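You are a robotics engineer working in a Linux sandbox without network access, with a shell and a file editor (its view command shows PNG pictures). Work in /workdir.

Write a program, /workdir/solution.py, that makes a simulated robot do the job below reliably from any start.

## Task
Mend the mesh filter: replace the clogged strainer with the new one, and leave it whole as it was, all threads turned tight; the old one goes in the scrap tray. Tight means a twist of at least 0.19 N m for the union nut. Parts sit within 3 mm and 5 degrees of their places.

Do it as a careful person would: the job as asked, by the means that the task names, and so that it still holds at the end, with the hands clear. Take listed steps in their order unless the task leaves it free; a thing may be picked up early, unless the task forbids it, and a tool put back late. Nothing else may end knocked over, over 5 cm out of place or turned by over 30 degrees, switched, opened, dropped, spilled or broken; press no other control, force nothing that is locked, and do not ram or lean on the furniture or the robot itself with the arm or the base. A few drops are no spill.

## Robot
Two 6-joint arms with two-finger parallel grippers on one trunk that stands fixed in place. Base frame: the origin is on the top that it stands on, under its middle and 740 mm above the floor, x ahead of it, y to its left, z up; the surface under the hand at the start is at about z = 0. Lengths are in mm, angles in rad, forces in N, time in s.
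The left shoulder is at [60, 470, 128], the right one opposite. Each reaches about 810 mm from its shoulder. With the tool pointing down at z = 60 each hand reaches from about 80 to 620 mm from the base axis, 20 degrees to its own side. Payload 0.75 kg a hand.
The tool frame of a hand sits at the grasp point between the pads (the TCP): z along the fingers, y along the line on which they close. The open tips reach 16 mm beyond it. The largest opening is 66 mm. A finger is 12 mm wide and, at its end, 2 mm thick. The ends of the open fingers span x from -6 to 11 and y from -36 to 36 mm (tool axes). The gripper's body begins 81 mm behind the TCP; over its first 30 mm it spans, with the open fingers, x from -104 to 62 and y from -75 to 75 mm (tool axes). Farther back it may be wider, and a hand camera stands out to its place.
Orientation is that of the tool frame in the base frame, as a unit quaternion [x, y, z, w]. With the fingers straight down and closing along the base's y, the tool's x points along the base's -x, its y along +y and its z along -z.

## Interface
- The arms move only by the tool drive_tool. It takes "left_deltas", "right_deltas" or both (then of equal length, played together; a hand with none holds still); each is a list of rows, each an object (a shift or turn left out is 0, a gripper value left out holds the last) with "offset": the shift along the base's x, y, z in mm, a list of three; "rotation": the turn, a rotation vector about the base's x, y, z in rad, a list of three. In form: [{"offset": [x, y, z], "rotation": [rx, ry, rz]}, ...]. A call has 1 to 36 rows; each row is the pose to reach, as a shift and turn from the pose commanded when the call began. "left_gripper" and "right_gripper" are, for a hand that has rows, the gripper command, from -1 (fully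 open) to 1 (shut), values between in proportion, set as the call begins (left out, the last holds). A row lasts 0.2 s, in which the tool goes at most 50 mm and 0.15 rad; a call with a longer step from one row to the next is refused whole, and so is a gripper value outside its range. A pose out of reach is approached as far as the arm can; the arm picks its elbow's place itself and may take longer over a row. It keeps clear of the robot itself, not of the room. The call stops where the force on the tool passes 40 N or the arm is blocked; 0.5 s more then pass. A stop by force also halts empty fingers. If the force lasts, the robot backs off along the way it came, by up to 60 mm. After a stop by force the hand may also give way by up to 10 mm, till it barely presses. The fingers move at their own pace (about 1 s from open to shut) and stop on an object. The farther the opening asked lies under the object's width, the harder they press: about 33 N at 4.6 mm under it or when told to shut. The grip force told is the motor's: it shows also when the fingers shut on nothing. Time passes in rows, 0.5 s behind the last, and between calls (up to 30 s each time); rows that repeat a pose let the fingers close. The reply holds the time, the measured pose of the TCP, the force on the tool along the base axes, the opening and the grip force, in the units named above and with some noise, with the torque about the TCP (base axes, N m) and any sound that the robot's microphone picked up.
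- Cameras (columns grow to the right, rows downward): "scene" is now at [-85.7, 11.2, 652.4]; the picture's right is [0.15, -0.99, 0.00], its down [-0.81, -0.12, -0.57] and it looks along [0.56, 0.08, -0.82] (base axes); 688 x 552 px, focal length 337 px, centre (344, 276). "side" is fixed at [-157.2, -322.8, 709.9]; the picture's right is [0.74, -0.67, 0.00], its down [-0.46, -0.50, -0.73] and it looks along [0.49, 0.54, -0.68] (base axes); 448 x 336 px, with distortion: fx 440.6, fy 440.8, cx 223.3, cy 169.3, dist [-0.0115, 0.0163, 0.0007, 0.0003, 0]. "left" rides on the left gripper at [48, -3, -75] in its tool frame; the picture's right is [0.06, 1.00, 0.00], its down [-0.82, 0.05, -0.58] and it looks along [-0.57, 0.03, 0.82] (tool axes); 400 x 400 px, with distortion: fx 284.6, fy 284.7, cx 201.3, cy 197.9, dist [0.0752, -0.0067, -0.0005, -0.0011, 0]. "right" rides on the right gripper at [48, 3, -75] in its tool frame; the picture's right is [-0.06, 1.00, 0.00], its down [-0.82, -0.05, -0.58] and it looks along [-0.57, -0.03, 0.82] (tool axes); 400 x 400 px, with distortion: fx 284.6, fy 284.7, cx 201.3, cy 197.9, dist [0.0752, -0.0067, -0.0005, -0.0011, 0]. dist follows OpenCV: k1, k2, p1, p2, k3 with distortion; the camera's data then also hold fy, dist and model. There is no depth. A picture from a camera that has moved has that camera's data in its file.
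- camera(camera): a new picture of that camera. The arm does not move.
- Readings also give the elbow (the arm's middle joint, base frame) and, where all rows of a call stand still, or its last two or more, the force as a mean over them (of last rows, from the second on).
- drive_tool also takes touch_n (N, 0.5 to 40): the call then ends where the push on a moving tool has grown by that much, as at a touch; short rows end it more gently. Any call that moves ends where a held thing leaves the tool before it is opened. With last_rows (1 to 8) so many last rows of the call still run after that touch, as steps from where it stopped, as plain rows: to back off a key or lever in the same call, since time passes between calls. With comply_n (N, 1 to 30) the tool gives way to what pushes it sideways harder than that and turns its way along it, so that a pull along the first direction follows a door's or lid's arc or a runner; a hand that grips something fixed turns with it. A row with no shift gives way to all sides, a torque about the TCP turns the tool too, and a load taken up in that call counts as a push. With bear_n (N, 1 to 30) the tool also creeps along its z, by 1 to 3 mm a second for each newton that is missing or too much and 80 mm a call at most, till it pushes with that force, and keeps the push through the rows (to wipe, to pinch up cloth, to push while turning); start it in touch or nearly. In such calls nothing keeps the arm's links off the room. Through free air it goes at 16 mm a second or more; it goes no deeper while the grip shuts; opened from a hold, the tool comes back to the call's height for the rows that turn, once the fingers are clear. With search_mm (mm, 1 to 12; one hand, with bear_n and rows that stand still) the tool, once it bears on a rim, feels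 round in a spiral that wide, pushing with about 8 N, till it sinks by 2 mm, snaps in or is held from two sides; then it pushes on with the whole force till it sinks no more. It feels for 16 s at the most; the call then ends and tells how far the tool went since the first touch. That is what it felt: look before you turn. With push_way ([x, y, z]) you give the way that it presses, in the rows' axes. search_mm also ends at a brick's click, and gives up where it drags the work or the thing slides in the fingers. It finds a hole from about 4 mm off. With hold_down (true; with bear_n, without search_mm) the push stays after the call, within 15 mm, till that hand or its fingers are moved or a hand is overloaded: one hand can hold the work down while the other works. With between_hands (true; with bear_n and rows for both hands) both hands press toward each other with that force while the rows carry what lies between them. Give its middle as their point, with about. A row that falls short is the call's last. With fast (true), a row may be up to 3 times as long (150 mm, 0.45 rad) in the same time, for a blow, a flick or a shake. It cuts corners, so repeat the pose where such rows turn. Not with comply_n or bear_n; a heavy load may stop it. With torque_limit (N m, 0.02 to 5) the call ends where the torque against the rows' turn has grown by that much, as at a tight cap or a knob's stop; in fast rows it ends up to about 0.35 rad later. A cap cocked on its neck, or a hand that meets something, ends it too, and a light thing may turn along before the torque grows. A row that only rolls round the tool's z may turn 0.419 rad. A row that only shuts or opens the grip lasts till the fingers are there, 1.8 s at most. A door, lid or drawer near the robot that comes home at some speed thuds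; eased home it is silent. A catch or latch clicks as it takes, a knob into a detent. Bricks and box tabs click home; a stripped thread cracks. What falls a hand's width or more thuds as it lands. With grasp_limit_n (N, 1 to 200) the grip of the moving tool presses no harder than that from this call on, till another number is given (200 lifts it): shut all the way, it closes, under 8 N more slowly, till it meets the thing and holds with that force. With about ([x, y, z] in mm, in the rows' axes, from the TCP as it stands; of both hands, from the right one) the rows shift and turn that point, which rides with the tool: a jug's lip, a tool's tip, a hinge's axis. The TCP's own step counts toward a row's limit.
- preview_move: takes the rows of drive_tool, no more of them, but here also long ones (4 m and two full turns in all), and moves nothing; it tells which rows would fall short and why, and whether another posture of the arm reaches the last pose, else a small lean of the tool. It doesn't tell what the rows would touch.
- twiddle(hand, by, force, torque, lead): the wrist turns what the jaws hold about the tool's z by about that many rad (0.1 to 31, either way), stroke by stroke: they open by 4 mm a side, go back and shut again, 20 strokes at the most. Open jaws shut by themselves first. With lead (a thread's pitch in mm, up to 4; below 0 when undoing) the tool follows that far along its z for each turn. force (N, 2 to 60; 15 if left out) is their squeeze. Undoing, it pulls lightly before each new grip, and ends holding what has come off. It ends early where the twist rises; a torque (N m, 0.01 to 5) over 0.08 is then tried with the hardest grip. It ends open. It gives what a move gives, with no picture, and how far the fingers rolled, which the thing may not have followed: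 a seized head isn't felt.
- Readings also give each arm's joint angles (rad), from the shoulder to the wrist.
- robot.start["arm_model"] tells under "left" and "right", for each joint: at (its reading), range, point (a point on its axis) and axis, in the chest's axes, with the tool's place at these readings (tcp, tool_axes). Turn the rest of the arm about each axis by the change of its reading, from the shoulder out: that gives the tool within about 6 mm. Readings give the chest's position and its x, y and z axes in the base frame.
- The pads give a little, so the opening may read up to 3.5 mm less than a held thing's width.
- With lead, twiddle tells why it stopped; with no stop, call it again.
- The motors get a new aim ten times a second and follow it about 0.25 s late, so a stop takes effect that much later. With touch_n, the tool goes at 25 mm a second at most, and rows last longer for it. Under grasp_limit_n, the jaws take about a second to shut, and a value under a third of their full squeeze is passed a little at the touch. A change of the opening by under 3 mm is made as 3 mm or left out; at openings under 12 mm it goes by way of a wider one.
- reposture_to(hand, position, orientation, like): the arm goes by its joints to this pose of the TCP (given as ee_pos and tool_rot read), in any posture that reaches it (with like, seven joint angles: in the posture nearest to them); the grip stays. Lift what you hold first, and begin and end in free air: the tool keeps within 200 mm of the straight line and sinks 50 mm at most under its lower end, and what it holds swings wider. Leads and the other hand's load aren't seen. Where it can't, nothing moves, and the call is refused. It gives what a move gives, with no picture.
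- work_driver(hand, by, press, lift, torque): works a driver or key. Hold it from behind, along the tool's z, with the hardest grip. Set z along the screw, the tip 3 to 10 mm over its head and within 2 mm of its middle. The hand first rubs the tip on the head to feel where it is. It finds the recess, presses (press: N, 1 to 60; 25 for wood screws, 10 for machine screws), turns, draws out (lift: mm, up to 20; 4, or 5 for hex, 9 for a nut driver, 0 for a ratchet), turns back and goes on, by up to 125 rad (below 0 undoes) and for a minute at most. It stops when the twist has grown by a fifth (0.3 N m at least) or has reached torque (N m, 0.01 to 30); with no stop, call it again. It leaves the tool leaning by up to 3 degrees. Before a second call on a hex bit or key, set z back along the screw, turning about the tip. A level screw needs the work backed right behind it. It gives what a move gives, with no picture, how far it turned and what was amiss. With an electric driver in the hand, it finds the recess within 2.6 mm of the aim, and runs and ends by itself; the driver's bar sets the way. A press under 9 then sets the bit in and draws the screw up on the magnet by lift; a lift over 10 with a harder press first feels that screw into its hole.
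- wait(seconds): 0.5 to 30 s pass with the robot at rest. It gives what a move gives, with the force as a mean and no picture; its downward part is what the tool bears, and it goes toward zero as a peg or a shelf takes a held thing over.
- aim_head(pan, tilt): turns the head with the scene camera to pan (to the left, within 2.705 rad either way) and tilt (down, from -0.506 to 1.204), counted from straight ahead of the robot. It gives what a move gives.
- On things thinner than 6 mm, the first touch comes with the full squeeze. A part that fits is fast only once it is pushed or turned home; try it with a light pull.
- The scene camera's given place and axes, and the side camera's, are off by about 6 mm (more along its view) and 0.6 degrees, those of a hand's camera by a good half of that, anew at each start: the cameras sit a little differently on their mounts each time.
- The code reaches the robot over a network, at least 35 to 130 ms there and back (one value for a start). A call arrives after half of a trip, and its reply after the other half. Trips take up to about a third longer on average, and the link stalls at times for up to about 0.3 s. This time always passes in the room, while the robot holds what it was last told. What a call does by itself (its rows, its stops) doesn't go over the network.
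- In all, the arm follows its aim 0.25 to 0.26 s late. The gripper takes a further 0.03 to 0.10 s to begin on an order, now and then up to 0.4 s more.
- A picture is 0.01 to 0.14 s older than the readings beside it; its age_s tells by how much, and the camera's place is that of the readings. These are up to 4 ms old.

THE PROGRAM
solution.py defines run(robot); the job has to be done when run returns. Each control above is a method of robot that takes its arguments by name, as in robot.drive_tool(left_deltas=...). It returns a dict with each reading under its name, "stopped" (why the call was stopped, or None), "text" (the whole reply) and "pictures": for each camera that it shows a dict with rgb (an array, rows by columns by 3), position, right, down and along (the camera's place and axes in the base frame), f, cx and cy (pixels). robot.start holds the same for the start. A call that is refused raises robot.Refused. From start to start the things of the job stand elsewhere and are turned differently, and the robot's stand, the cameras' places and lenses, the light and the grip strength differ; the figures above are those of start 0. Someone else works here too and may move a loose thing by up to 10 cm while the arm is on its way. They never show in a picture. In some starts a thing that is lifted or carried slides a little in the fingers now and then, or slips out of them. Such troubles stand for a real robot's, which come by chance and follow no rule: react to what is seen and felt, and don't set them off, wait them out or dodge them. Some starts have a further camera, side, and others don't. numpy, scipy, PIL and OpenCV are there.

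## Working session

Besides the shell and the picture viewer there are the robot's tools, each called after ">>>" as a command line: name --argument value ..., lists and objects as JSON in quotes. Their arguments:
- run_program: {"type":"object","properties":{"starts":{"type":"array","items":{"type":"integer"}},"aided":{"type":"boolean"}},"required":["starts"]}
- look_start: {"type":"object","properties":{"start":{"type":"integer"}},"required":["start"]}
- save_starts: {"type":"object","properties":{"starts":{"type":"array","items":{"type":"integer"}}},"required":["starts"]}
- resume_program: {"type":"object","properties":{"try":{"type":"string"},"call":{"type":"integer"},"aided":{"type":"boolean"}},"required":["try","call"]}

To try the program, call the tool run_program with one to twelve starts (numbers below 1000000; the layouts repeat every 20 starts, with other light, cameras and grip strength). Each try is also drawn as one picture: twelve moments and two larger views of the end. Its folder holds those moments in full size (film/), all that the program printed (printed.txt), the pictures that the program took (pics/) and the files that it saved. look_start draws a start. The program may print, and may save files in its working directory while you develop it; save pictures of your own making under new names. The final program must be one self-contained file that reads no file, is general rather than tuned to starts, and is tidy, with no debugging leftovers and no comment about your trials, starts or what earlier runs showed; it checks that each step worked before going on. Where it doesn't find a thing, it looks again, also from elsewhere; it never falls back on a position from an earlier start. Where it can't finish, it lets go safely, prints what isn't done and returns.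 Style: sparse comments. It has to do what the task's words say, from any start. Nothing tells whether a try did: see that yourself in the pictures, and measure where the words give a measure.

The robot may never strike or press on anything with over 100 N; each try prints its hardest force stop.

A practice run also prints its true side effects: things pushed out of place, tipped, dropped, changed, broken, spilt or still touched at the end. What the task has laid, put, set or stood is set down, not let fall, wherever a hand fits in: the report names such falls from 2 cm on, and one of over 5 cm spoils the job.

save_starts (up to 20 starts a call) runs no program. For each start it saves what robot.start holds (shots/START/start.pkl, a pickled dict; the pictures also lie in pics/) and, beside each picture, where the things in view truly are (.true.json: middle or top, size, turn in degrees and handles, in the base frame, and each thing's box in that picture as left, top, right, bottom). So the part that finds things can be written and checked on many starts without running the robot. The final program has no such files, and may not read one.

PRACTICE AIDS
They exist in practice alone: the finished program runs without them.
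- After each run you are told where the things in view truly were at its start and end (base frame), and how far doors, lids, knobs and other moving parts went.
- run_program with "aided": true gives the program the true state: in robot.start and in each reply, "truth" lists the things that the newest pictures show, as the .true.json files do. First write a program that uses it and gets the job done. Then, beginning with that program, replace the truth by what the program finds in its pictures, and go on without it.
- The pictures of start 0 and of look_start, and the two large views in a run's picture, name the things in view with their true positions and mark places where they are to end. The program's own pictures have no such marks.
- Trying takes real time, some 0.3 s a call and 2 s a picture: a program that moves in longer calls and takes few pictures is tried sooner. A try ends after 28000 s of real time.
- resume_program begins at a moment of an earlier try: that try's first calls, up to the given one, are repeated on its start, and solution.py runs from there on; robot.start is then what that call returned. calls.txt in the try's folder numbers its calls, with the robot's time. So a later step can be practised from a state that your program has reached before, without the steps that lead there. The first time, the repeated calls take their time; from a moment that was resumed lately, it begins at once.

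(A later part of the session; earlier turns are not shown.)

```bash
cd /workdir && ls && cat core.py && cat dv.py && cat solution.py
```

```text
__pycache__
an1.py
an2.py
an3.py
an4.py
cal1.pkl
core.py
dev.py
dv.py
geo.py
kin.py
layouts.json
mont.py
pics
runs
shots
solution.py
start0
t_cal.py
trk.py
v
zoom.py
import cv2
import numpy as np
from scipy.ndimage import map_coordinates
from scipy.spatial.transform import Rotation

UP = np.array([0., 0., 1.])
EYE = np.eye(3)


class Trouble(Exception):
    pass


def rot(v):
    return Rotation.from_rotvec(v).as_matrix()


def rotvec(R):
    return Rotation.from_matrix(R).as_rotvec()


def frame(*columns):
    u, _, v = np.linalg.svd(np.array(columns, float).T)
    return u @ v


def norm(v):
    return np.linalg.norm(v, axis=-1)


def unit(v):
    return v / (norm(v)[..., None] + 1e-12)


def at(p, z):
    return np.array([p[0], p[1], z], float)


def spread(*sigmas):
    return np.diag(np.square(np.hstack(sigmas).astype(float)))


# Outlines are arrays of rows (point, tangent, outward direction) in the thing's own frame.

def segment(a, b, out, step=3.):
    a, b = np.array(a, float), np.array(b, float)
    n = max(2, int(norm(b - a) / step))
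    points = a + (np.arange(n)[:, None] + .5) / n * (b - a)
    return np.stack(np.broadcast_arrays(points, unit(b - a), np.array(out, float)), 1)


def circle(centre, radius, n=36):
    a = np.arange(n) * 2 * np.pi / n
    out = np.stack([np.cos(a), np.sin(a), 0 * a], 1)
    return np.stack([np.array(centre) + radius * out, np.cross(UP, out), out], 1)


def rectangle(a, b, z, step=3.):
    c = np.array([(-a, -b, z), (a, -b, z), (a, b, z), (-a, b, z)])
    outs = [(0, -1, 0), (1, 0, 0), (0, 1, 0), (-1, 0, 0)]
    return np.vstack([segment(c[i], c[(i + 1) % 4], outs[i], step) for i in range(4)])


def crosses(eye, points, cylinders, far=1.):
    """Which sight lines meet one of the upright cylinders (foot, top, radius) before `far` times the point."""
    d = points - eye
    d[:, 2] += 1e-9
    hit = np.zeros(len(points), bool)
    for foot, top, radius in cylinders:
        s = np.clip((np.array([[foot], [top]]) - eye[2]) / d[:, 2], 0, far)
        nearest = np.clip(-d[:, :2] @ eye[:2] / norm(d[:, :2]) ** 2, s.min(0), s.max(0))
        hit |= (s[0] != s[1]) & (norm(eye[:2] + nearest[:, None] * d[:, :2]) < radius)
    return hit


def silhouette(cylinders, covers=()):
    def outline(eye):
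        parts = []
        for foot, top, radius in cylinders:
            parts += [circle((0, 0, z), radius) for z in (foot, top)]
            if norm(eye[:2]) > radius + 1:
                half = np.arccos(radius / norm(eye[:2]))
                for a in np.arctan2(eye[1], eye[0]) + np.array([-half, half]):
                    out = np.array([np.cos(a), np.sin(a), 0])
                    parts.append(segment(radius * out + foot * UP, radius * out + top * UP, out))
        rows = np.vstack(parts)
        beside = rows[:, 0] + .3 * rows[:, 2]
        return rows[~crosses(eye, beside, cylinders, 9.) & ~crosses(eye, beside, covers)]
    return outline


def plate_outline(eye):
    screws = [circle((x, y, 10.5), 3.6, 8) for x in (-33, 33) for y in (-73, 73)]
    rows = np.vstack([rectangle(45, 85, 10)] + screws)
    hidden = crosses(eye, rows[:, 0], [(10, 74, 31), (60, 160, 25)])
    for y in range(-66, 67, 11):
        hidden |= crosses(eye - (0, y, 0), rows[:, 0] - (0, y, 0), [(11, 50, 21)])
    return rows[~hidden]


def finger_corners(width, side):
    """Outer edge, the two corners of the tip, inner edge: the finger as its camera sees it, in tool axes."""
    near = np.array([9.13, side * (width / 2 + .25), 15.5])
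    far = np.array([-1.5, side * (width / 2 + .37), 15.78])
    return np.array([near + (3.7, side * 21.9, -30), near, far, far + (-5.1, 0, -30)])


def finger_outline(width):
    parts = []
    for side in (-1, 1):
        c = finger_corners(width, side)
        parts += [segment(c[0], c[1], (1, 0, 0), 2), segment(c[1], c[2], UP, 1)[1:-1], segment(c[2], c[3], (-1, 0, 0), 2)]
    return lambda eye: np.vstack(parts)


def sample(image, uv):
    return map_coordinates(image, [uv[..., 1], uv[..., 0]], order=1, mode='nearest')


class View:
    """A picture with its camera; colours are taken relative to the table's."""

    def __init__(self, picture):
        self.R = frame(picture['right'], picture['down'], picture['along'])
        self.t = np.array(picture['position'], float)
        self.focal = np.array([picture['f'], picture.get('fy', picture['f'])], float)
        self.centre = np.array([picture['cx'], picture['cy']], float)
        self.dist = np.array(picture.get('dist', np.zeros(5)), float)
        rgb = cv2.GaussianBlur(picture['rgb'].astype(np.float32), (0, 0), .7)
        some = rgb[::4, ::4].reshape(-1, 3) + 1
        wood = (some[:, 0] > 45) & (some[:, 0] > 1.25 * some[:, 2]) & (some[:, 0] < 1.8 * some[:, 1])
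        self.rgb = rgb / np.median(some[wood] if wood.sum() > 200 else some, 0)
        r, g, b = self.rgb.transpose(2, 0, 1)
        self.light = (g + b) / 2
        self.pale = b - r
        self.red = r - g
        self.blue = b - 3 * r
        self.masked = np.pad(np.zeros(np.subtract(g.shape, 8), np.uint8), 4, constant_values=1)

    def pixels(self, points):
        """Pixels of points given in the camera's axes."""
        xy = points[..., :2] / np.maximum(points[..., 2:], 1)
        x, y = np.moveaxis(np.clip(xy, -3, 3), -1, 0)
        k1, k2, p1, p2, k3 = self.dist
        r2 = np.minimum(x * x + y * y, 2)
        gain = 1 + r2 * (k1 + r2 * (k2 + r2 * k3))
        xy = np.stack([x * gain + 2 * p1 * x * y + p2 * (r2 + 2 * x * x),
                       y * gain + 2 * p2 * x * y + p1 * (r2 + 2 * y * y)], -1)
        return xy * self.focal + self.centre

    def project(self, points):
        return self.pixels((points - self.t) @ self.R)

    def on_level(self, uv, z):
        """Where the sight lines of pixels meet the height z."""
        xy = (np.asarray(uv, float).reshape(-1, 1, 2) - self.centre) / self.focal
        xy = cv2.undistortPoints(xy, EYE, self.dist).reshape(np.shape(uv))
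        d = np.concatenate([xy, np.ones_like(xy[..., :1])], -1) @ self.R.T
        return self.t + d * (z - self.t[2]) / np.minimum(d[..., 2:], -1e-3)

    def seen(self, uv):
        return sample(self.masked, uv) == 0

    def relative(self, p, R=EYE):
        return self.R.T @ (p - self.t), self.R.T @ R

    def trace(self, rows, pose):
        p, R = pose
        points = rows[:, 0] @ R.T + p
        uv, along, out = (self.pixels(points + d @ R.T) for d in (0 * UP, .1 * rows[:, 1], .1 * rows[:, 2]))
        normal = unit(along - uv)[:, ::-1] * (1, -1)
        return uv, normal * np.sign(((out - uv) * normal).sum(1))[:, None]

    def rough_match(self, image, uv, normal, reach, turns, scales, step):
        """The shift, turn and scale in the picture that lay an outline best on falling edges."""
        soft = cv2.GaussianBlur(image, (0, 0), 1.3)
        gx, gy = (np.pad(cv2.Sobel(soft, -1, *k) / 8 * (self.masked == 0), 1) for k in ((1, 0), (0, 1)))
        shifts = np.arange(-reach, reach + 1, 2)
        middle = uv.mean(0)
        best, found = -np.inf, uv
        for turn in turns:
            for scale in scales:
                moved = middle + scale * (uv - middle) @ rot(turn * UP)[:2, :2]
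                u, v = np.rint(moved + 1).astype(int).T[:, :, None, None]
                u, v = np.clip(u + shifts, 0, gx.shape[1] - 1), np.clip(v + shifts[:, None], 0, gx.shape[0] - 1)
                fall = -(gx[v, u] * normal[:, :1, None] + gy[v, u] * normal[:, 1:, None])
                score = np.clip(fall, -.15 * step, .6 * step).sum(0)
                i, j = np.unravel_index(score.argmax(), score.shape)
                if score[i, j] > best:
                    best, found = score[i, j], moved + (shifts[j], shifts[i])
        return found

    def edges(self, image, uv, normal, reach, step):
        """The offset along each normal of the steepest fall, and whether there is one."""
        s = np.arange(-reach - 1, reach + 1.01, .25)
        profile = sample(image, uv[:, None] + s[:, None] * normal[:, None])
        fall, s = profile[:, :-8] - profile[:, 8:], s[4:-4]
        k = fall.argmax(1)
        weight = np.clip(fall - .6 * fall.max(1, keepdims=True), 0, None) * (abs(s - s[k, None]) < 1.6)
        offset = weight @ s / (weight.sum(1) + 1e-9)
        return offset, (fall.max(1) > step / 2) & (k > 0) & (k < len(s) - 1)

    def fit(self, image, outline, place, start, cov, step, reach=0, turns=(0,), scales=(1,)):
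        """Refine the parameters of `place` (a pose in camera axes) till the outline lies on edges of the image.

        Returns them, their covariance, the number of points on an edge and their share of those in view."""
        x = start = np.array(start, float)
        prior = np.linalg.inv(cov)
        deltas = np.diag(np.sqrt(np.diag(cov)) * 1e-3)

        def visible():
            p, R = place(x)
            rows = outline(-p @ R)
            return (rows, *self.trace(rows, (p, R)))

        def solve(x, rows, goal, normal, scale):
            def misfit(x):
                p, R = place(x)
                return ((self.pixels(rows[:, 0] @ R.T + p) - goal) * normal).sum(1)
            r = misfit(x)
            J = np.stack([(misfit(x + d) - r) / d.sum() for d in deltas], 1)
            for _ in range(4):
                weight = 4 / (1 + (r / scale) ** 2)
                info = J.T @ (J * weight[:, None]) + prior
                change = -np.linalg.solve(info, J.T @ (weight * r) + prior @ (x - start))
                x, r = x + change, r + J @ change
            return x, info, r

        rows, uv, normal = visible()
        if reach and len(rows) > 8:
            goal = self.rough_match(image, uv, normal, reach, turns, scales, step)
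            for _ in range(2):
                x = solve(x, rows, goal, normal, 50)[0]
        for reach in (5, 4, 3, 2, 2):
            rows, uv, normal = visible()
            offset, good = self.edges(image, uv, normal, reach, step)
            seen = self.seen(uv)
            good &= seen
            if good.sum() < 8:
                return start, cov, 0, 0.
            goal = uv + offset[:, None] * normal
            x, info, r = solve(x, rows[good], goal[good], normal[good], reach / 4)
        hits = int((abs(r) < .9).sum())
        return x, np.linalg.inv(info), hits, hits / seen.sum()


class Arm:
    """One arm. A pose is a point of the tool at a place, with the fingers leaned outward (tilt) and rolled."""

    PLAY = np.array([.002, .012, .0055, .0035, .005, .0035])
    TCP = np.zeros(3)

    def __init__(self, rig, name):
        self.rig, self.name = rig, name
        model = rig.state['arm_model'][name]
        chest, axes = np.array(rig.state['chest position']), frame(*rig.state['chest axes'])
        self.used = np.flatnonzero(norm(np.array(model['axis'], float)) > .5)
        self.zero = np.array(model['at'])[self.used]
        self.limits = np.array(model['range'])[self.used].T
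        self.pivots = np.array(model['point'])[self.used] @ axes.T + chest
        self.axes = unit(np.array(model['axis'])[self.used] @ axes.T)
        self.end = axes @ model['tcp'] + chest, axes @ frame(*model['tool_axes'])
        self.shoulder = self.pivots[1]
        self.roll_sign = np.sign(self.axes[5] @ self.end[1][:, 2])
        view = View(rig.state['pictures'][name])
        p, R = self.chain(self.joints())
        self.mount = (view.t - p) @ R, R.T @ view.R
        # errors of the joint readings, the camera's mount (turn, shift) and the arm's foot (shift, lean)
        self.error = np.zeros(17)
        self.cov = spread([.03, .01, .015, .05, .03, .07], [.006] * 3, [5] * 3, [12, 12, 2], [.003] * 2)
        self.command = self.plan = self.joints()
        self.sag = np.zeros(6)

    def reading(self, key):
        return np.array(self.rig.state[f'{self.name}_{key}'], float)

    def chain(self, q, jacobian=False):
        p, R, pivots, axes = np.zeros(3), EYE, [], []
        for pivot, axis, turn in zip(self.pivots, self.axes, rot(self.axes * (q - self.zero)[:, None])):
            pivots.append(R @ pivot + p)
            axes.append(R @ axis)
            p, R = p + R @ (pivot - turn @ pivot), R @ turn
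        p, R = R @ self.end[0] + p, R @ self.end[1]
        return (p, R, np.hstack([np.cross(axes, p - pivots), axes]).T) if jacobian else (p, R)

    def inverse(self, p, R, q):
        weight = np.array([1, 1, 1, 200, 200, 200.])
        for _ in range(40):
            p1, R1, J = self.chain(q, True)
            miss = np.hstack([p - p1, rotvec(R @ R1.T)]) * weight
            if norm(miss) < .02:
                break
            J = J * weight[:, None]
            change = np.linalg.solve(J.T @ J + 9 * np.eye(6), J.T @ miss)
            q = q + change / max(1, abs(change).max() / .3)
        return q, norm(miss)

    def joints(self):
        q = self.reading('joint angles')[self.used]
        p, _, J = self.chain(q, True)
        return q + J[:3].T @ np.linalg.solve(J[:3] @ J[:3].T + 5e3 * EYE, self.reading('ee_pos') - p)

    def true_pose(self, q, error):
        p, R = self.chain(q + error[:6])
        lean = rot([*error[15:17], 0])
        return lean @ (p - self.shoulder) + self.shoulder + error[12:15], lean @ R

    def pose(self, point=TCP):
        p, R = self.true_pose(self.joints(), self.error)
        return p + R @ point, R

    def heading(self, p):
        return np.arctan2(*(p - self.shoulder - self.error[12:15])[1::-1])

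    def attitude(self, p, tilt=0., roll=0.):
        return rot(self.heading(p) * UP) @ rot([0, -tilt, 0]) @ np.diag([-1., 1, -1]) @ rot(roll * UP)

    def angles(self, p, R, q):
        z = rot(-self.heading(p) * UP) @ R[:, 2]
        tilt, roll = np.arctan2(z[0], -z[2]), self.roll_sign * q[5]
        return tilt, roll + rotvec(self.attitude(p, tilt, roll).T @ R)[2]

    def solve(self, p, tilt=0., roll=0., point=TCP, seed=None):
        """Joint readings for a pose, or None where it is out of easy reach."""
        R = self.attitude(p, tilt, roll)
        if seed is None:
            seed = np.array([self.heading(p) * self.axes[0, 2], .2, 1.3, 0, 1.6 - 1.5 * tilt, self.roll_sign * roll])
        lean = rot([*self.error[15:17], 0])
        tcp = (p - R @ point - self.shoulder - self.error[12:15]) @ lean + self.shoulder
        q, miss = self.inverse(tcp, lean.T @ R, seed + self.error[:6])
        q = q - self.error[:6]
        inside = (q > self.limits[0] + .03).all() and (q < self.limits[1] - .03).all()
        return q if miss < 1 and inside and q[2] > .25 else None

    def drive(self, commands=(), **options):
        """Play joint commands as rows; with none the hand holds still."""
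        p0, R0 = self.chain(self.command)
        commands = list(commands) or [self.command]
        rows = []
        for q in commands:
            p, R = self.chain(q)
            rows.append({'offset': (p - p0).tolist(), 'rotation': rotvec(R @ R0.T).tolist()})
        state = self.rig.call('drive_tool', **{f'{self.name}_deltas': rows}, **options)
        self.command = commands[-1]
        if state['stopped'] or 'bear_n' in options or 'out of reach' in state['text']:
            self.plan = self.joints()
            self.command = self.plan + self.sag
        return state['stopped']

    def move(self, p, tilt=0., roll=0., point=TCP, step=25., **options):
        """A straight move from the pose last aimed at; each joint is led by the play of its friction."""
        p0, R0 = self.true_pose(self.plan, self.error)
        p0 = p0 + R0 @ point
        begin, end = np.hstack([p0, self.angles(p0, R0, self.plan)]), np.hstack([p, tilt, roll])
        turn = abs(tilt - begin[3]) + abs(roll - begin[4]) + norm((p - p0)[:2]) / 300
        n = int(max(norm(p - p0) / step, turn / .12)) + 1
        commands, q = [], self.plan
        for share in np.arange(1, n + 1) / n:
            pose, last = begin + share * (end - begin), q
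            q = self.solve(pose[:3], *pose[3:], point, last)
            if q is None:
                raise Trouble(f'the {self.name} arm cannot reach {np.round(p)}')
            lead = np.clip((q - last) * n / .004, -1, 1) * self.PLAY
            if not commands:
                jump = q + self.sag + lead - self.command - (q - last)
                commands += [self.command + jump / 2] * bool(abs(jump).max() > .012)
            commands.append(q + self.sag + lead)
        self.plan = q
        for i in range(0, len(commands), 24):
            stopped = self.drive(commands[i:i + 24], **options)
            if stopped:
                return stopped

    def go(self, p, tilt=0., roll=0., point=TCP, step=25.):
        """Move through free air, and learn the joints' sag from what is left."""
        stopped = self.move(p, tilt, roll, point, step)
        if stopped:
            raise Trouble(f'the {self.name} arm was stopped: {stopped}')
        self.sag = np.clip(self.sag + .5 * (self.plan - self.joints()), -.04, .04)

    def settle(self):
        """Shake the friction out with a dying swing, in free air."""
        for _ in range(3):
            centre = self.plan + self.sag
            self.drive([centre + self.PLAY * size * (-1) ** i for i, size in enumerate(np.linspace(2.3, 0, 10))])
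            miss = self.plan - self.joints()
            self.sag = np.clip(self.sag + .8 * miss, -.04, .04)
            if abs(miss).max() < .004:
                break

    def lower(self, p, hover, tilt=0., roll=0., point=TCP, within=.5, run=14., **options):
        """Come straight down onto p. The way is rehearsed down to `hover` mm over it, and the aim corrected."""
        side = rot(self.heading(p) * UP)[:, 1]
        aim = np.array(p, float)
        for _ in range(4):
            self.move(aim + (hover + run) * UP + 3 * side, tilt, roll, point, 12)
            self.move(aim + hover * UP, tilt, roll, point, 3)
            miss = p + hover * UP - self.pose(point)[0]
            print('      rehearse',miss)
            aim += .8 * np.clip(miss, -6, 6)
            if norm(miss * (1, 1, .5)) < within:
                break
        return aim

    def swing(self, p, tilt):
        """Go by the joints, as is needed where the wrist passes its straight position."""
        self.plan = self.solve(p, tilt)
        if self.plan is None:
            raise Trouble(f'the {self.name} arm cannot reach {np.round(p)}')
        self.command = self.plan + self.sag
        position, R = self.chain(self.command)
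        like = np.zeros(len(self.reading('joint angles')))
        like[self.used] = self.command
        self.rig.call('reposture_to', hand=self.name, position=position.tolist(),
                      orientation=Rotation.from_matrix(R).as_quat().tolist(), like=like.tolist())

    def open(self, width=66.):
        self.drive(**{f'{self.name}_gripper': 1 - width / 33})

    def shut(self, force):
        self.drive(**{f'{self.name}_gripper': 1.}, grasp_limit_n=force)
        return self.width()

    def width(self):
        return float(self.reading('width'))

    def camera_pose(self, q, error):
        p, R = self.true_pose(q, error)
        return p + R @ (self.mount[0] + error[9:12]), R @ rot(error[6:9]) @ self.mount[1]

    def in_camera(self, error):
        """The tool's pose in the camera's axes."""
        R = (rot(error[6:9]) @ self.mount[1]).T
        return -R @ (self.mount[0] + error[9:12]), R

    def look(self, plate=None, fingers=False):
        """A picture from the hand. The fingers and the filter's plate in it correct the arm's model."""
        view = View(self.rig.picture(self.name))
        R = view.R @ self.mount[1].T
        q = self.inverse(view.t - R @ self.mount[0], R, self.joints())[0]
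        if fingers:
            dark = -np.minimum(view.rgb.mean(2), 1.2)
            x, cov, hits, share = view.fit(dark, finger_outline(self.width()), self.in_camera, self.error, self.cov,
                                           .3, 30, scales=np.arange(.88, 1.17, .02))
            view.fingers = hits, share
            if share > .6:
                self.error, self.cov = x, cov
        p, R = self.in_camera(self.error)
        for side in (-1, 1):
            c = view.pixels(finger_corners(self.width(), side) @ R.T + p)
            c[[0, 3]] += 12 * (c[[0, 3]] - c[[1, 2]])
            cv2.fillPoly(view.masked, [np.rint(c).astype(np.int32)], 1)
        view.masked = cv2.dilate(view.masked, np.ones((7, 7), np.uint8))
        view.t, view.R = self.camera_pose(q, self.error)
        view.calibrated = plate is not None and self.calibrate(view, q, plate)
        return view

    def calibrate(self, view, q, plate):
        def camera(x):
            t, R = self.camera_pose(q, x[:17])
            return t + x[17:20], rot(x[20:]) @ R

        def place(x):
            t, R = camera(x)
            return (plate[0] - t) @ R, R.T @ plate[1]

        cov = spread(np.zeros(17), [.3] * 3, [.001] * 3)
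        cov[:17, :17] = self.cov
        x, cov, hits, share = view.fit(view.light, plate_outline, place, np.pad(self.error, (0, 6)), cov, .16,
                                       *((60, np.arange(-.18, .19, .03), (.95, 1, 1.05)) if self.cov[0, 0] > 8e-4 else (16,)))
        view.plate = hits, share
        if hits < 45 or share < .6:
            return False
        self.error, self.cov = x[:17], cov[:17, :17] + spread([.0004] * 6, np.zeros(6), [.15] * 3, [0, 0])
        view.t, view.R = camera(x)
        return True


class Rig:
    def __init__(self, robot):
        self.robot, self.state = robot, robot.start
        self.left, self.right = Arm(self, 'left'), Arm(self, 'right')

    def call(self, name, **arguments):
        self.state = getattr(self.robot, name)(**arguments)
        return self.state

    def picture(self, camera):
        return self.robot.camera(camera=camera)['pictures'][camera]
import numpy as np,pickle,json,sys
from core import *
np.set_printoptions(precision=2,suppress=True,linewidth=200)
LAY=json.load(open('/workdir/layouts.json'))
class Spy:
    """wraps robot: counts calls, keeps truth"""
    def __init__(s,robot): s.r=robot;s.start=robot.start;s.Refused=robot.Refused;s.n=0;s.truth=robot.start.get('truth');s.pics=[]
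    def __getattr__(s,k):
        f=getattr(s.r,k)
        def g(**kw):
            o=f(**kw);s.n+=1
            if 'truth' in o: s.truth=o['truth']
            t=[l for l in o['text'].split('\n') if not l.startswith(('left_','right_','time','chest','head','force stops so')) and 'joints allow' not in l]
            if k!='camera' and t: print('   #',s.n,k,*t)
            return o
        return g
def show(a,tag='',point=np.zeros(3)):
    p,R=a.pose(point);s=a.rig.state
    print(f'{a.rig.robot.n} {tag} {a.name[0]} p',p,'z',R[:2,2]*57.3,'roll %.2f'%a.joints()[5],'F',a.reading('force'),'T',a.reading('wrist_torque'),'w',a.width(),a.reading('finger_force'),'t',s['time'])
def tr(rig,*names,cam=None):
    if cam: rig.picture(cam)
    for t in rig.robot.truth or []:
        if any(n in t['name'] for n in names): print('      ',t['name'],t.get('centre'),'yaw',t.get('yaw'),'tilt',t.get('tilt'),t.get('foot_top_z'))
def truth(rig,name): return [t for t in rig.robot.truth if name in t['name']][0]
def keep(rig,tag,**more):
    pickle.dump(dict(start={k:v for k,v in rig.robot.start.items()},arms={a.name:(a.error,a.cov,a.command,a.sag,a.plan) for a in(rig.left,rig.right)},n=rig.robot.n,more=more),open(f'state_{tag}.pkl','wb'))
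    print('KEEP',tag,rig.robot.n)
def resume(robot,f):
    d=pickle.load(open(f,'rb'));r=Spy(robot);r.start=d['start'];r.n=d['n'];rig=Rig(r)
    for a in(rig.left,rig.right): a.error,a.cov,a.command,a.sag,a.plan=(list(d['arms'][a.name])+[d['arms'][a.name][2]-d['arms'][a.name][3]])[:5]
    rig.call('wait',seconds=.5)
    return rig,d['more']
def standby(a):
    s=1 if a.name=='left' else -1
    a.go(np.array([330,s*400,300.]),0,0)
def calib(a,plate):
    F=at(plate[0],20);pt=np.array([-20,0,215.])
    for i,(t,r) in enumerate([(.35,0),(.7,0),(.35,2.4),(.35,-1.5),(.35,0)]):
        a.go(F,t,r,pt,step=35);p0=a.pose()[0];v=a.look(plate,fingers=i<3);print('cal',getattr(v,'fingers',''),v.plate,a.pose()[0]-p0)
import sys; sys.path.insert(0,'/workdir')
from dv import *
TIP=np.array([3.8,0,15.5])
def run(robot):
    rig,m=resume(robot,'/workdir/runs/012_start10/state_loose.pkl');F=m['F'];a=R=rig.right;L=rig.left;plate=(F,EYE)
    a.go(at(F,180),0,1,TIP,step=15);a.go(at(F,180),0,0,TIP);a.open(24);a.settle();show(a,'',TIP);a.look(plate)
    L.swing(np.array([170,130,190.]),1.57);show(L,'swung');print(L.joints(),L.plan)
    aim=a.lower(at(F,145),3,point=TIP);a.move(aim,point=TIP,step=3);show(a,'',TIP);a.look()
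    a.shut(30);show(a,'shut',TIP);a.look();tr(rig,'bowl','nut')
    a.move(aim+[0,0,20],point=TIP,step=4);show(a,'',TIP)
    a.move(aim+[0,0,95],point=TIP,step=8);show(a,'',TIP);a.look();tr(rig,'bowl','nut','plug')
    H=np.array([200,-50,0.])
    a.go(at(H,255),0.15,point=TIP,step=15);a.look()
    d=rot(L.heading(H)*UP)[:,0]
    for z,back in((130,50),(190,50),(240,40)):
        L.go(at(H,z)-d*back,1.57);show(L);L.look()
    tr(rig,'bowl','nut','sleeve')
    L.go(np.array([170,130,190.]),1.57)
    P=np.array([230,-230,0.])
    a.go(at(P,240),0.15,point=TIP,step=15);a.go(at(P,115),0,point=TIP,step=15);a.settle();show(a,'',TIP);a.look()
    for z in (100,96,93):
        a.move(at(P,z),point=TIP,step=3);show(a,z,TIP)
    a.look();tr(rig,'bowl','nut','sleeve')
    a.open(24);a.look();tr(rig,'bowl','nut','sleeve')
    a.go(at(P,150),point=TIP,step=8);a.look();tr(rig,'bowl','nut','sleeve')
    keep(rig,'parked',F=F,P=P)
    a.go(at(F,160),point=TIP);a.open(30);a.settle();a.look(plate)
    aim=a.lower(at(F,116.5),3,point=TIP);a.move(aim,point=TIP,step=3);show(a,'',TIP)
    a.shut(60);show(a,'shut',TIP);a.look()
    a.move(aim+[0,0,40],point=TIP,step=4);show(a,'',TIP);a.look()
    a.go(at(H,215),point=TIP);a.settle();a.look();show(a,'',TIP);tr(rig,'plug','clog')
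    G=np.array([3.8,0,5.])
    L.go(at(H,178)-d*60,1.57,point=G);L.settle();L.look();tr(rig,'plug','clog')
    L.go(at(H,178),1.57,point=G,step=10);show(L,'',G);L.look()
    keep(rig,'hand',F=F,P=P)
    L.shut(60);show(L,'shut',G);show(a,'',TIP);L.look();a.look()
    for z in (225,235,245,255,265,280):
        a.move(at(H,z),point=TIP,step=3);show(a,z,TIP);show(L,'',G)
    L.look();a.look();tr(rig,'plug','clog')
    keep(rig,'apart',F=F,P=P)
```

```bash
cd /workdir && cat runs/014_start10/printed.txt | head -120; ls runs/014_start10 runs/014_start10/pics; tail -40 runs/014_start10/calls.txt; cat layouts.json | head -50
```

```text
136  r p [330.26 -50.27 179.78] z [ 0.05 -0.02] roll -0.07 F [-3.2 -5.5 -5.7] T [ 0.17 -0.21  0.  ] w 24.0 0.0 t 247.0
138 swung l p [163.37 129.05 186.88] z [ 16.52 -54.87] roll 0.02 F [ 0.5 -6.6 -1.7] T [0.24 0.16 0.09] w 65.9 0.1 t 251.0
[ 1.27 -0.26  2.79 -0.01 -0.96  0.02] [ 1.26 -0.27  2.78  0.01 -0.95  0.01]
      rehearse [-0.52 -1.55  1.47]
      rehearse [-0.89  0.18  0.06]
      rehearse [ 0.82 -0.34  0.76]
      rehearse [-0.74  0.61 -0.75]
147  r p [330.82 -50.47 147.16] z [0.18 0.41] roll -0.07 F [6.5 8.9 4. ] T [-0.24  0.08 -0.02] w 24.0 0.0 t 263.1
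149 shut r p [330.72 -50.47 147.16] z [0.17 0.4 ] roll -0.07 F [4.6 6.5 1.8] T [-0.16 -0.01  0.02] w 12.8 33.1 t 264.4
       filter bowl [330.0, -51.0, 103.0] yaw -88.0 tilt 0 [50.0, 156.0]
       union nut [330.0, -50.0, 63.0] yaw 43.0 tilt 0 [54.0, 72.0]
151  r p [329.47 -51.82 166.85] z [-0.04  0.03] roll -0.07 F [ -7.  -12.9  -6.4] T [ 0.25 -0.14 -0.01] w 12.8 32.9 t 266.1
152  r p [328.58 -52.51 241.65] z [-0.04 -0.09] roll -0.07 F [ -8.1 -13.7  -8.8] T [ 0.2  -0.04  0.02] w 12.8 33.1 t 268.7
       swirl plug [330.0, -50.0, 117.0] yaw -90.0 tilt 0 [104.0, 129.0]
       filter bowl [328.0, -52.0, 198.0] yaw -88.0 tilt 1 [144.0, 251.0]
       union nut [329.0, -51.0, 151.0] yaw 43.0 tilt 1 [142.0, 161.0]
156  l p [177.68   0.62 122.07] z [ 13.58 -55.66] roll 0.02 F [-1.2  5.8  3.1] T [-0.13 -0.03 -0.01] w 65.9 0.0 t 273.6
158  l p [181.83  -2.43 188.08] z [ 14.29 -55.49] roll 0.01 F [-0.1 -0.7 -7.3] T [-0.16 -0.11 -0.04] w 65.9 0.1 t 275.0
160  l p [187.28 -10.59 237.74] z [ 14.87 -55.33] roll 0.00 F [ 1.  -1.7 -7.6] T [-0.24 -0.08 -0.01] w 65.9 0.1 t 276.4
       filter bowl [201.0, -42.0, 215.0] yaw -74.0 tilt 9 [157.0, 272.0]
       light guard sleeve [201.0, -43.0, 210.0] yaw 62.0 tilt 9 [173.0, 247.0]
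       union nut [204.0, -34.0, 169.0] yaw 57.0 tilt 9 [154.0, 184.0]
166  r p [ 229.74 -231.24  115.22] z [-0.   -0.04] roll -0.07 F [ 0.1 -0.9 -2.8] T [ 0.09 -0.03  0.  ] w 12.8 33.0 t 289.7
168 100 r p [ 230.57 -229.37   99.88] z [-0.1  0. ] roll -0.07 F [1.  0.8 2.4] T [-0.3   0.11  0.04] w 12.8 33.7 t 291.6
169 96 r p [ 231.03 -228.74   97.59] z [0.04 0.2 ] roll -0.07 F [-0.5  0.4 10.5] T [-0.32  0.04 -0.02] w 12.8 33.3 t 292.6
170 93 r p [ 231.86 -227.42   97.99] z [0.36 0.65] roll -0.07 F [ 0.4  1.2 17.4] T [-0.33  0.16  0.  ] w 12.8 33.7 t 293.6
       filter bowl [231.0, -228.0, 53.0] yaw -91.0 tilt 1 [0.0, 107.0]
       light guard sleeve [231.0, -229.0, 51.0] yaw 44.0 tilt 0 [18.0, 84.0]
       union nut [231.0, -229.0, 9.0] yaw 40.0 tilt 0 [0.0, 18.0]
       filter bowl [231.0, -229.0, 53.0] yaw -91.0 tilt 0 [0.0, 106.0]
       light guard sleeve [231.0, -229.0, 51.0] yaw 44.0 tilt 0 [18.0, 84.0]
       union nut [231.0, -229.0, 9.0] yaw 40.0 tilt 0 [0.0, 18.0]
       filter bowl [231.0, -229.0, 53.0] yaw -91.0 tilt 0 [0.0, 106.0]
       light guard sleeve [231.0, -229.0, 51.0] yaw 44.0 tilt 0 [18.0, 84.0]
       union nut [231.0, -229.0, 9.0] yaw 40.0 tilt 0 [0.0, 18.0]
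KEEP parked 175
      rehearse [-0.42 -0.78  1.61]
      rehearse [-0.25 -0.17 -0.79]
186  r p [330.36 -49.72 119.99] z [0.32 0.43] roll -0.07 F [3.5 5.8 3.1] T [-0.16  0.16 -0.03] w 29.8 0.1 t 315.5
187 shut r p [330.46 -49.52 119.9 ] z [0.34 0.46] roll -0.07 F [3.5 4.5 5.6] T [-0.19  0.19  0.01] w 12.5 33.1 t 316.5
189  r p [329.49 -51.33 156.57] z [-0.02 -0.1 ] roll -0.07 F [ -7.6 -12.3  -5.5] T [ 0.24 -0.07 -0.02] w 12.5 33.0 t 319.4
193  r p [200.86 -49.67 216.31] z [0.16 0.25] roll -0.07 F [ 0.7 -1.4 -2.1] T [0.12 0.04 0.03] w 12.5 33.3 t 324.2
       swirl plug [200.0, -50.0, 212.0] yaw -76.0 tilt 0 [200.0, 225.0]
       clogged strainer [200.0, -50.0, 176.0] yaw -76.0 tilt 1 [145.0, 208.0]
       swirl plug [200.0, -50.0, 213.0] yaw -76.0 tilt 0 [200.0, 226.0]
       clogged strainer [200.0, -50.0, 177.0] yaw -76.0 tilt 2 [146.0, 209.0]
199  l p [201.09 -49.92 177.54] z [ 15.14 -55.26] roll 0.01 F [-1.3  6.7  1.3] T [-0.21 -0.14 -0.02] w 65.9 0.0 t 336.0
KEEP hand 200
201 shut l p [201.21 -50.63 176.92] z [ 15.13 -55.27] roll 0.01 F [-1.6  4.8  1.9] T [-0.08 -0.04 -0.02] w 24.6 32.7 t 337.5
201  r p [200.9  -49.66 216.9 ] z [0.27 0.28] roll -0.07 F [ 0.5 -1.1 -1.2] T [0.12 0.02 0.01] w 12.5 32.8 t 337.5
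204 225 r p [200.32 -50.45 220.07] z [-0.06 -0.65] roll -0.07 F [ -4.4 -13.1 -10.8] T [ 0.2  -0.1   0.02] w 12.5 33.0 t 339.5
204  l p [200.72 -52.18 179.67] z [ 15.04 -55.29] roll 0.01 F [-1.5  3.6  3.3] T [ 0.22  0.05 -0.02] w 24.6 32.9 t 339.5
205 235 r p [200.41 -50.58 234.07] z [ 0.06 -0.29] roll -0.07 F [ -4.5 -12.1  -6.4] T [ 0.18 -0.11  0.02] w 12.5 33.0 t 340.8
205  l p [200.73 -52.18 179.56] z [ 15.04 -55.29] roll 0.01 F [-1.   1.9  2. ] T [-0.26 -0.11 -0.02] w 24.6 33.0 t 340.8
206 245 r p [200.13 -50.51 244.06] z [-0.05 -0.29] roll -0.07 F [ -4.4 -12.3  -7.3] T [ 0.22 -0.14 -0.03] w 12.5 33.0 t 342.2
206  l p [200.82 -52.17 179.36] z [ 15.05 -55.29] roll 0.01 F [0.4 2.3 2.4] T [-0.2  -0.11 -0.02] w 24.6 33.3 t 342.2
207 255 r p [200.7  -50.05 254.32] z [-0.01 -0.23] roll -0.07 F [ -4.7 -13.3  -7.4] T [ 0.19 -0.08 -0.02] w 12.5 33.1 t 343.6
207  l p [200.82 -52.16 179.16] z [ 15.05 -55.29] roll 0.01 F [-1.2  1.9  2.6] T [-0.2  -0.05 -0.03] w 24.6 33.1 t 343.6
208 265 r p [200.24 -50.92 263.92] z [-0.03 -0.24] roll -0.07 F [ -3.7 -13.3  -8.6] T [ 0.24 -0.14 -0.01] w 12.5 33.5 t 345.0
208  l p [201.02 -51.97 178.95] z [ 15.08 -55.28] roll 0.01 F [-0.3  0.9  1.4] T [-0.18 -0.08 -0.04] w 24.6 32.9 t 345.0
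209 280 r p [200.17 -50.98 279.06] z [-0.01 -0.18] roll -0.07 F [ -5.3 -13.7  -9.3] T [ 0.21 -0.13 -0.04] w 12.5 33.2 t 346.8
209  l p [201.02 -51.98 178.65] z [ 15.08 -55.28] roll 0.01 F [-0.9  2.3  2.4] T [-0.11 -0.07 -0.03] w 24.6 33.7 t 346.8
       swirl plug [199.0, -52.0, 275.0] yaw -76.0 tilt 1 [262.0, 288.0]
       clogged strainer [200.0, -51.0, 179.0] yaw -76.0 tilt 1 [147.0, 210.0]
KEEP apart 211
runs/014_start10:
calls.txt
film
film.png
pics
printed.txt
solution.py
state_apart.pkl
state_hand.pkl
state_parked.pkl

runs/014_start10/pics:
162_side.json
162_side.png
170_right.json
170_right.png
182_right.json
182_right.png
184_right.json
184_right.png
188_right.json
188_right.png
190_right.json
190_right.png
192_left.json
192_left.png
194_left.json
194_left.png
196_left.json
196_left.png
203_right.json
203_right.png
207_right.json
207_right.png
209_right.json
209_right.png
211_right.json
211_right.png
218_right.json
218_right.png
226_right.json
226_right.png
228_right.json
228_right.png
231_right.json
231_right.png
237_left.json
237_left.png
239_left.json
239_left.png
241_left.json
241_left.png
242_right.json
242_right.png
249_left.json
249_left.png
250_right.json
250_right.png
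172 294.6 s drive_tool
173 294.7 s camera
174 297.1 s drive_tool
175 297.2 s camera
176 299.9 s drive_tool
177 300.8 s drive_tool
178 303.4 s drive_tool
179 306.0 s drive_tool
180 308.6 s drive_tool
181 308.7 s camera
182 309.9 s drive_tool
183 311.5 s drive_tool
184 312.7 s drive_tool
185 314.5 s drive_tool
186 315.5 s drive_tool
187 316.5 s drive_tool
188 316.6 s camera
189 319.4 s drive_tool
190 319.5 s camera
191 321.6 s drive_tool
192 324.2 s drive_tool
193 324.3 s camera
194 326.1 s drive_tool
195 328.7 s drive_tool
196 331.3 s drive_tool
197 333.9 s drive_tool
198 334.0 s camera
199 336.0 s drive_tool
200 336.1 s camera
201 337.5 s drive_tool
202 337.6 s camera
203 337.7 s camera
204 339.5 s drive_tool
205 340.8 s drive_tool
206 342.2 s drive_tool
207 343.6 s drive_tool
208 345.0 s drive_tool
209 346.8 s drive_tool
210 346.9 s camera
211 347.0 s camera
{"0": {"F": [330.0, 0.0], "N": [319.0, -149.0], "T": [289.0, 256.0], "Tyaw": -100.0, "L": [535.0, 89.0], "Lyaw": -89.0}, "1": {"F": [280.0, -100.0], "N": [191.0, -180.0], "T": [256.0, 201.0], "Tyaw": -101.0, "L": [446.0, -183.0], "Lyaw": -91.0}, "2": {"F": [330.0, 0.0], "N": [261.0, -160.0], "T": [361.0, 263.0], "Tyaw": -64.0, "L": [605.0, -9.0], "Lyaw": -96.0}, "3": {"F": [280.0, -150.0], "N": [392.0, -83.0], "T": [158.0, 96.0], "Tyaw": -107.0, "L": [559.0, -234.0], "Lyaw": -101.0}, "4": {"F": [330.0, 0.0], "N": [411.0, -201.0], "T": [266.0, 202.0], "Tyaw": -110.0, "L": [557.0, 110.0], "Lyaw": -76.0}, "5": {"F": [230.0, -100.0], "N": [62.0, -125.0], "T": [104.0, 156.0], "Tyaw": -58.0, "L": [403.0, -31.0], "Lyaw": -88.0}, "6": {"F": [330.0, -50.0], "N": [177.0, -134.0], "T": [252.0, 170.0], "Tyaw": -95.0, "L": [540.0, 84.0], "Lyaw": -87.0}, "7": {"F": [230.0, 0.0], "N": [245.0, -249.0], "T": [120.0, 250.0], "Tyaw":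 -61.0, "L": [442.0, -103.0], "Lyaw": -77.0}, "8": {"F": [280.0, -150.0], "N": [261.0, -362.0], "T": [202.0, 108.0], "Tyaw": -87.0, "L": [0, 0], "Lyaw": null}, "9": {"F": [280.0, -150.0], "N": [388.0, -136.0], "T": [198.0, 124.0], "Tyaw": -96.0, "L": [563.0, -136.0], "Lyaw": -89.0}, "10": {"F": [330.0, -50.0], "N": [405.0, -282.0], "T": [367.0, 175.0], "Tyaw": -93.0, "L": [584.0, -58.0], "Lyaw": -100.0}, "11": {"F": [330.0, 50.0], "N": [418.0, -204.0], "T": [208.0, 317.0], "Tyaw": -123.0, "L": [562.0, 61.0], "Lyaw": -88.0}, "12": {"F": [180.0, 0.0], "N": [312.0, 17.0], "T": [274.0, 278.0], "Tyaw": -86.0, "L": [495.0, 77.0], "Lyaw": -88.0}, "13": {"F": [230.0, -100.0], "N": [267.0, -240.0], "T": [270.0, 171.0], "Tyaw": -94.0, "L": [484.0, -211.0], "Lyaw": -75.0}, "14": {"F": [230.0, -50.0], "N": [243.0, -260.0], "T": [100.0, 184.0], "Tyaw": -57.0, "L": [486.0, -47.0], "Lyaw": -107.0}, "15": {"F": [230.0, -100.0], "N": [268.0, -228.0], "T": [181.0, 114.0], "Tyaw": -123.0, "L": [483.0, -40.0], "Lyaw": -97.0}, "16": {"F": [330.0, -100.0], "N": [324.0, -217.0], "T": [187.0, 87.0], "Tyaw": -56.0, "L": [573.0, -162.0], "Lyaw": -88.0}, "17": {"F": [180.0, -100.0], "N": [246.0, -28.0], "T": [148.0, 149.0], "Tyaw": -81.0, "L": [480.0, -120.0], "Lyaw": -90.0}, "18": {"F": [330.0, 50.0], "N": [314.0, -85.0], "T": [403.0, 301.0], "Tyaw": -91.0, "L": [562.0, -46.0], "Lyaw": -100.0}, "19": {"F": [280.0, -100.0], "N": [251.0, -251.0], "T": [274.0, 147.0], "Tyaw": -94.0, "L": [463.0, -78.0], "Lyaw": -86.0}}
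```

```bash
cd /workdir && P=runs/014_start10/pics; python3 mont.py v/a.png 3 1.3 $P/192_left.png $P/194_left.png $P/196_left.png $P/237_left.png $P/241_left.png $P/249_left.png; python3 mont.py v/b.png 4 1.0 $P/170_right.png $P/182_right.png $P/184_right.png $P/188_right.png $P/190_right.png $P/203_right.png $P/211_right.png $P/218_right.png $P/226_right.png $P/228_right.png $P/231_right.png $P/250_right.png; cat mont.py zoom.py
```

```text
import sys, numpy as np, cv2
def mont(files, cols, out, scale=1.0, labels=None):
    ims=[cv2.imread(f) if isinstance(f,str) else f for f in files]
    ims=[cv2.resize(i,None,fx=scale,fy=scale,interpolation=cv2.INTER_CUBIC if scale>1 else cv2.INTER_AREA) for i in ims]
    h=max(i.shape[0] for i in ims); w=max(i.shape[1] for i in ims)
    rows=(len(ims)+cols-1)//cols
    M=np.zeros((rows*h,cols*w,3),np.uint8)
    for k,i in enumerate(ims):
        r,c=divmod(k,cols); M[r*h:r*h+i.shape[0],c*w:c*w+i.shape[1]]=i
        lab=labels[k] if labels else (files[k].split('/')[-1] if isinstance(files[k],str) else str(k))
        cv2.putText(M,lab,(c*w+3,r*h+14),0,0.45,(0,255,255),1)
    cv2.imwrite(out,M)
if __name__=='__main__':
    mont(sys.argv[4:],int(sys.argv[2]),sys.argv[1],float(sys.argv[3]))
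import sys,cv2,numpy as np
def zoom(f,x0,y0,x1,y1,s,out=None,grid=True,gamma=1.0):
    im=cv2.imread(f) if isinstance(f,str) else f
    if gamma!=1: im=(255*(im/255.)**gamma).astype(np.uint8)
    c=cv2.resize(im[y0:y1,x0:x1],None,fx=s,fy=s,interpolation=cv2.INTER_CUBIC)
    if grid:
        for x in range((x0+19)//20*20,x1,20):
            X=int((x-x0+.5)*s); cv2.line(c,(X,0),(X,8),(0,255,0),1); cv2.putText(c,str(x),(X-10,20),0,0.4,(0,255,0),1)
        for y in range((y0+19)//20*20,y1,20):
            Y=int((y-y0+.5)*s); cv2.line(c,(0,Y),(8,Y),(0,255,0),1); cv2.putText(c,str(y),(10,Y+4),0,0.4,(0,255,0),1)
    if out: cv2.imwrite(out,c)
    return c
if __name__=='__main__':
    a=sys.argv; zoom(a[1],*map(int,a[2:7]),a[7])
```

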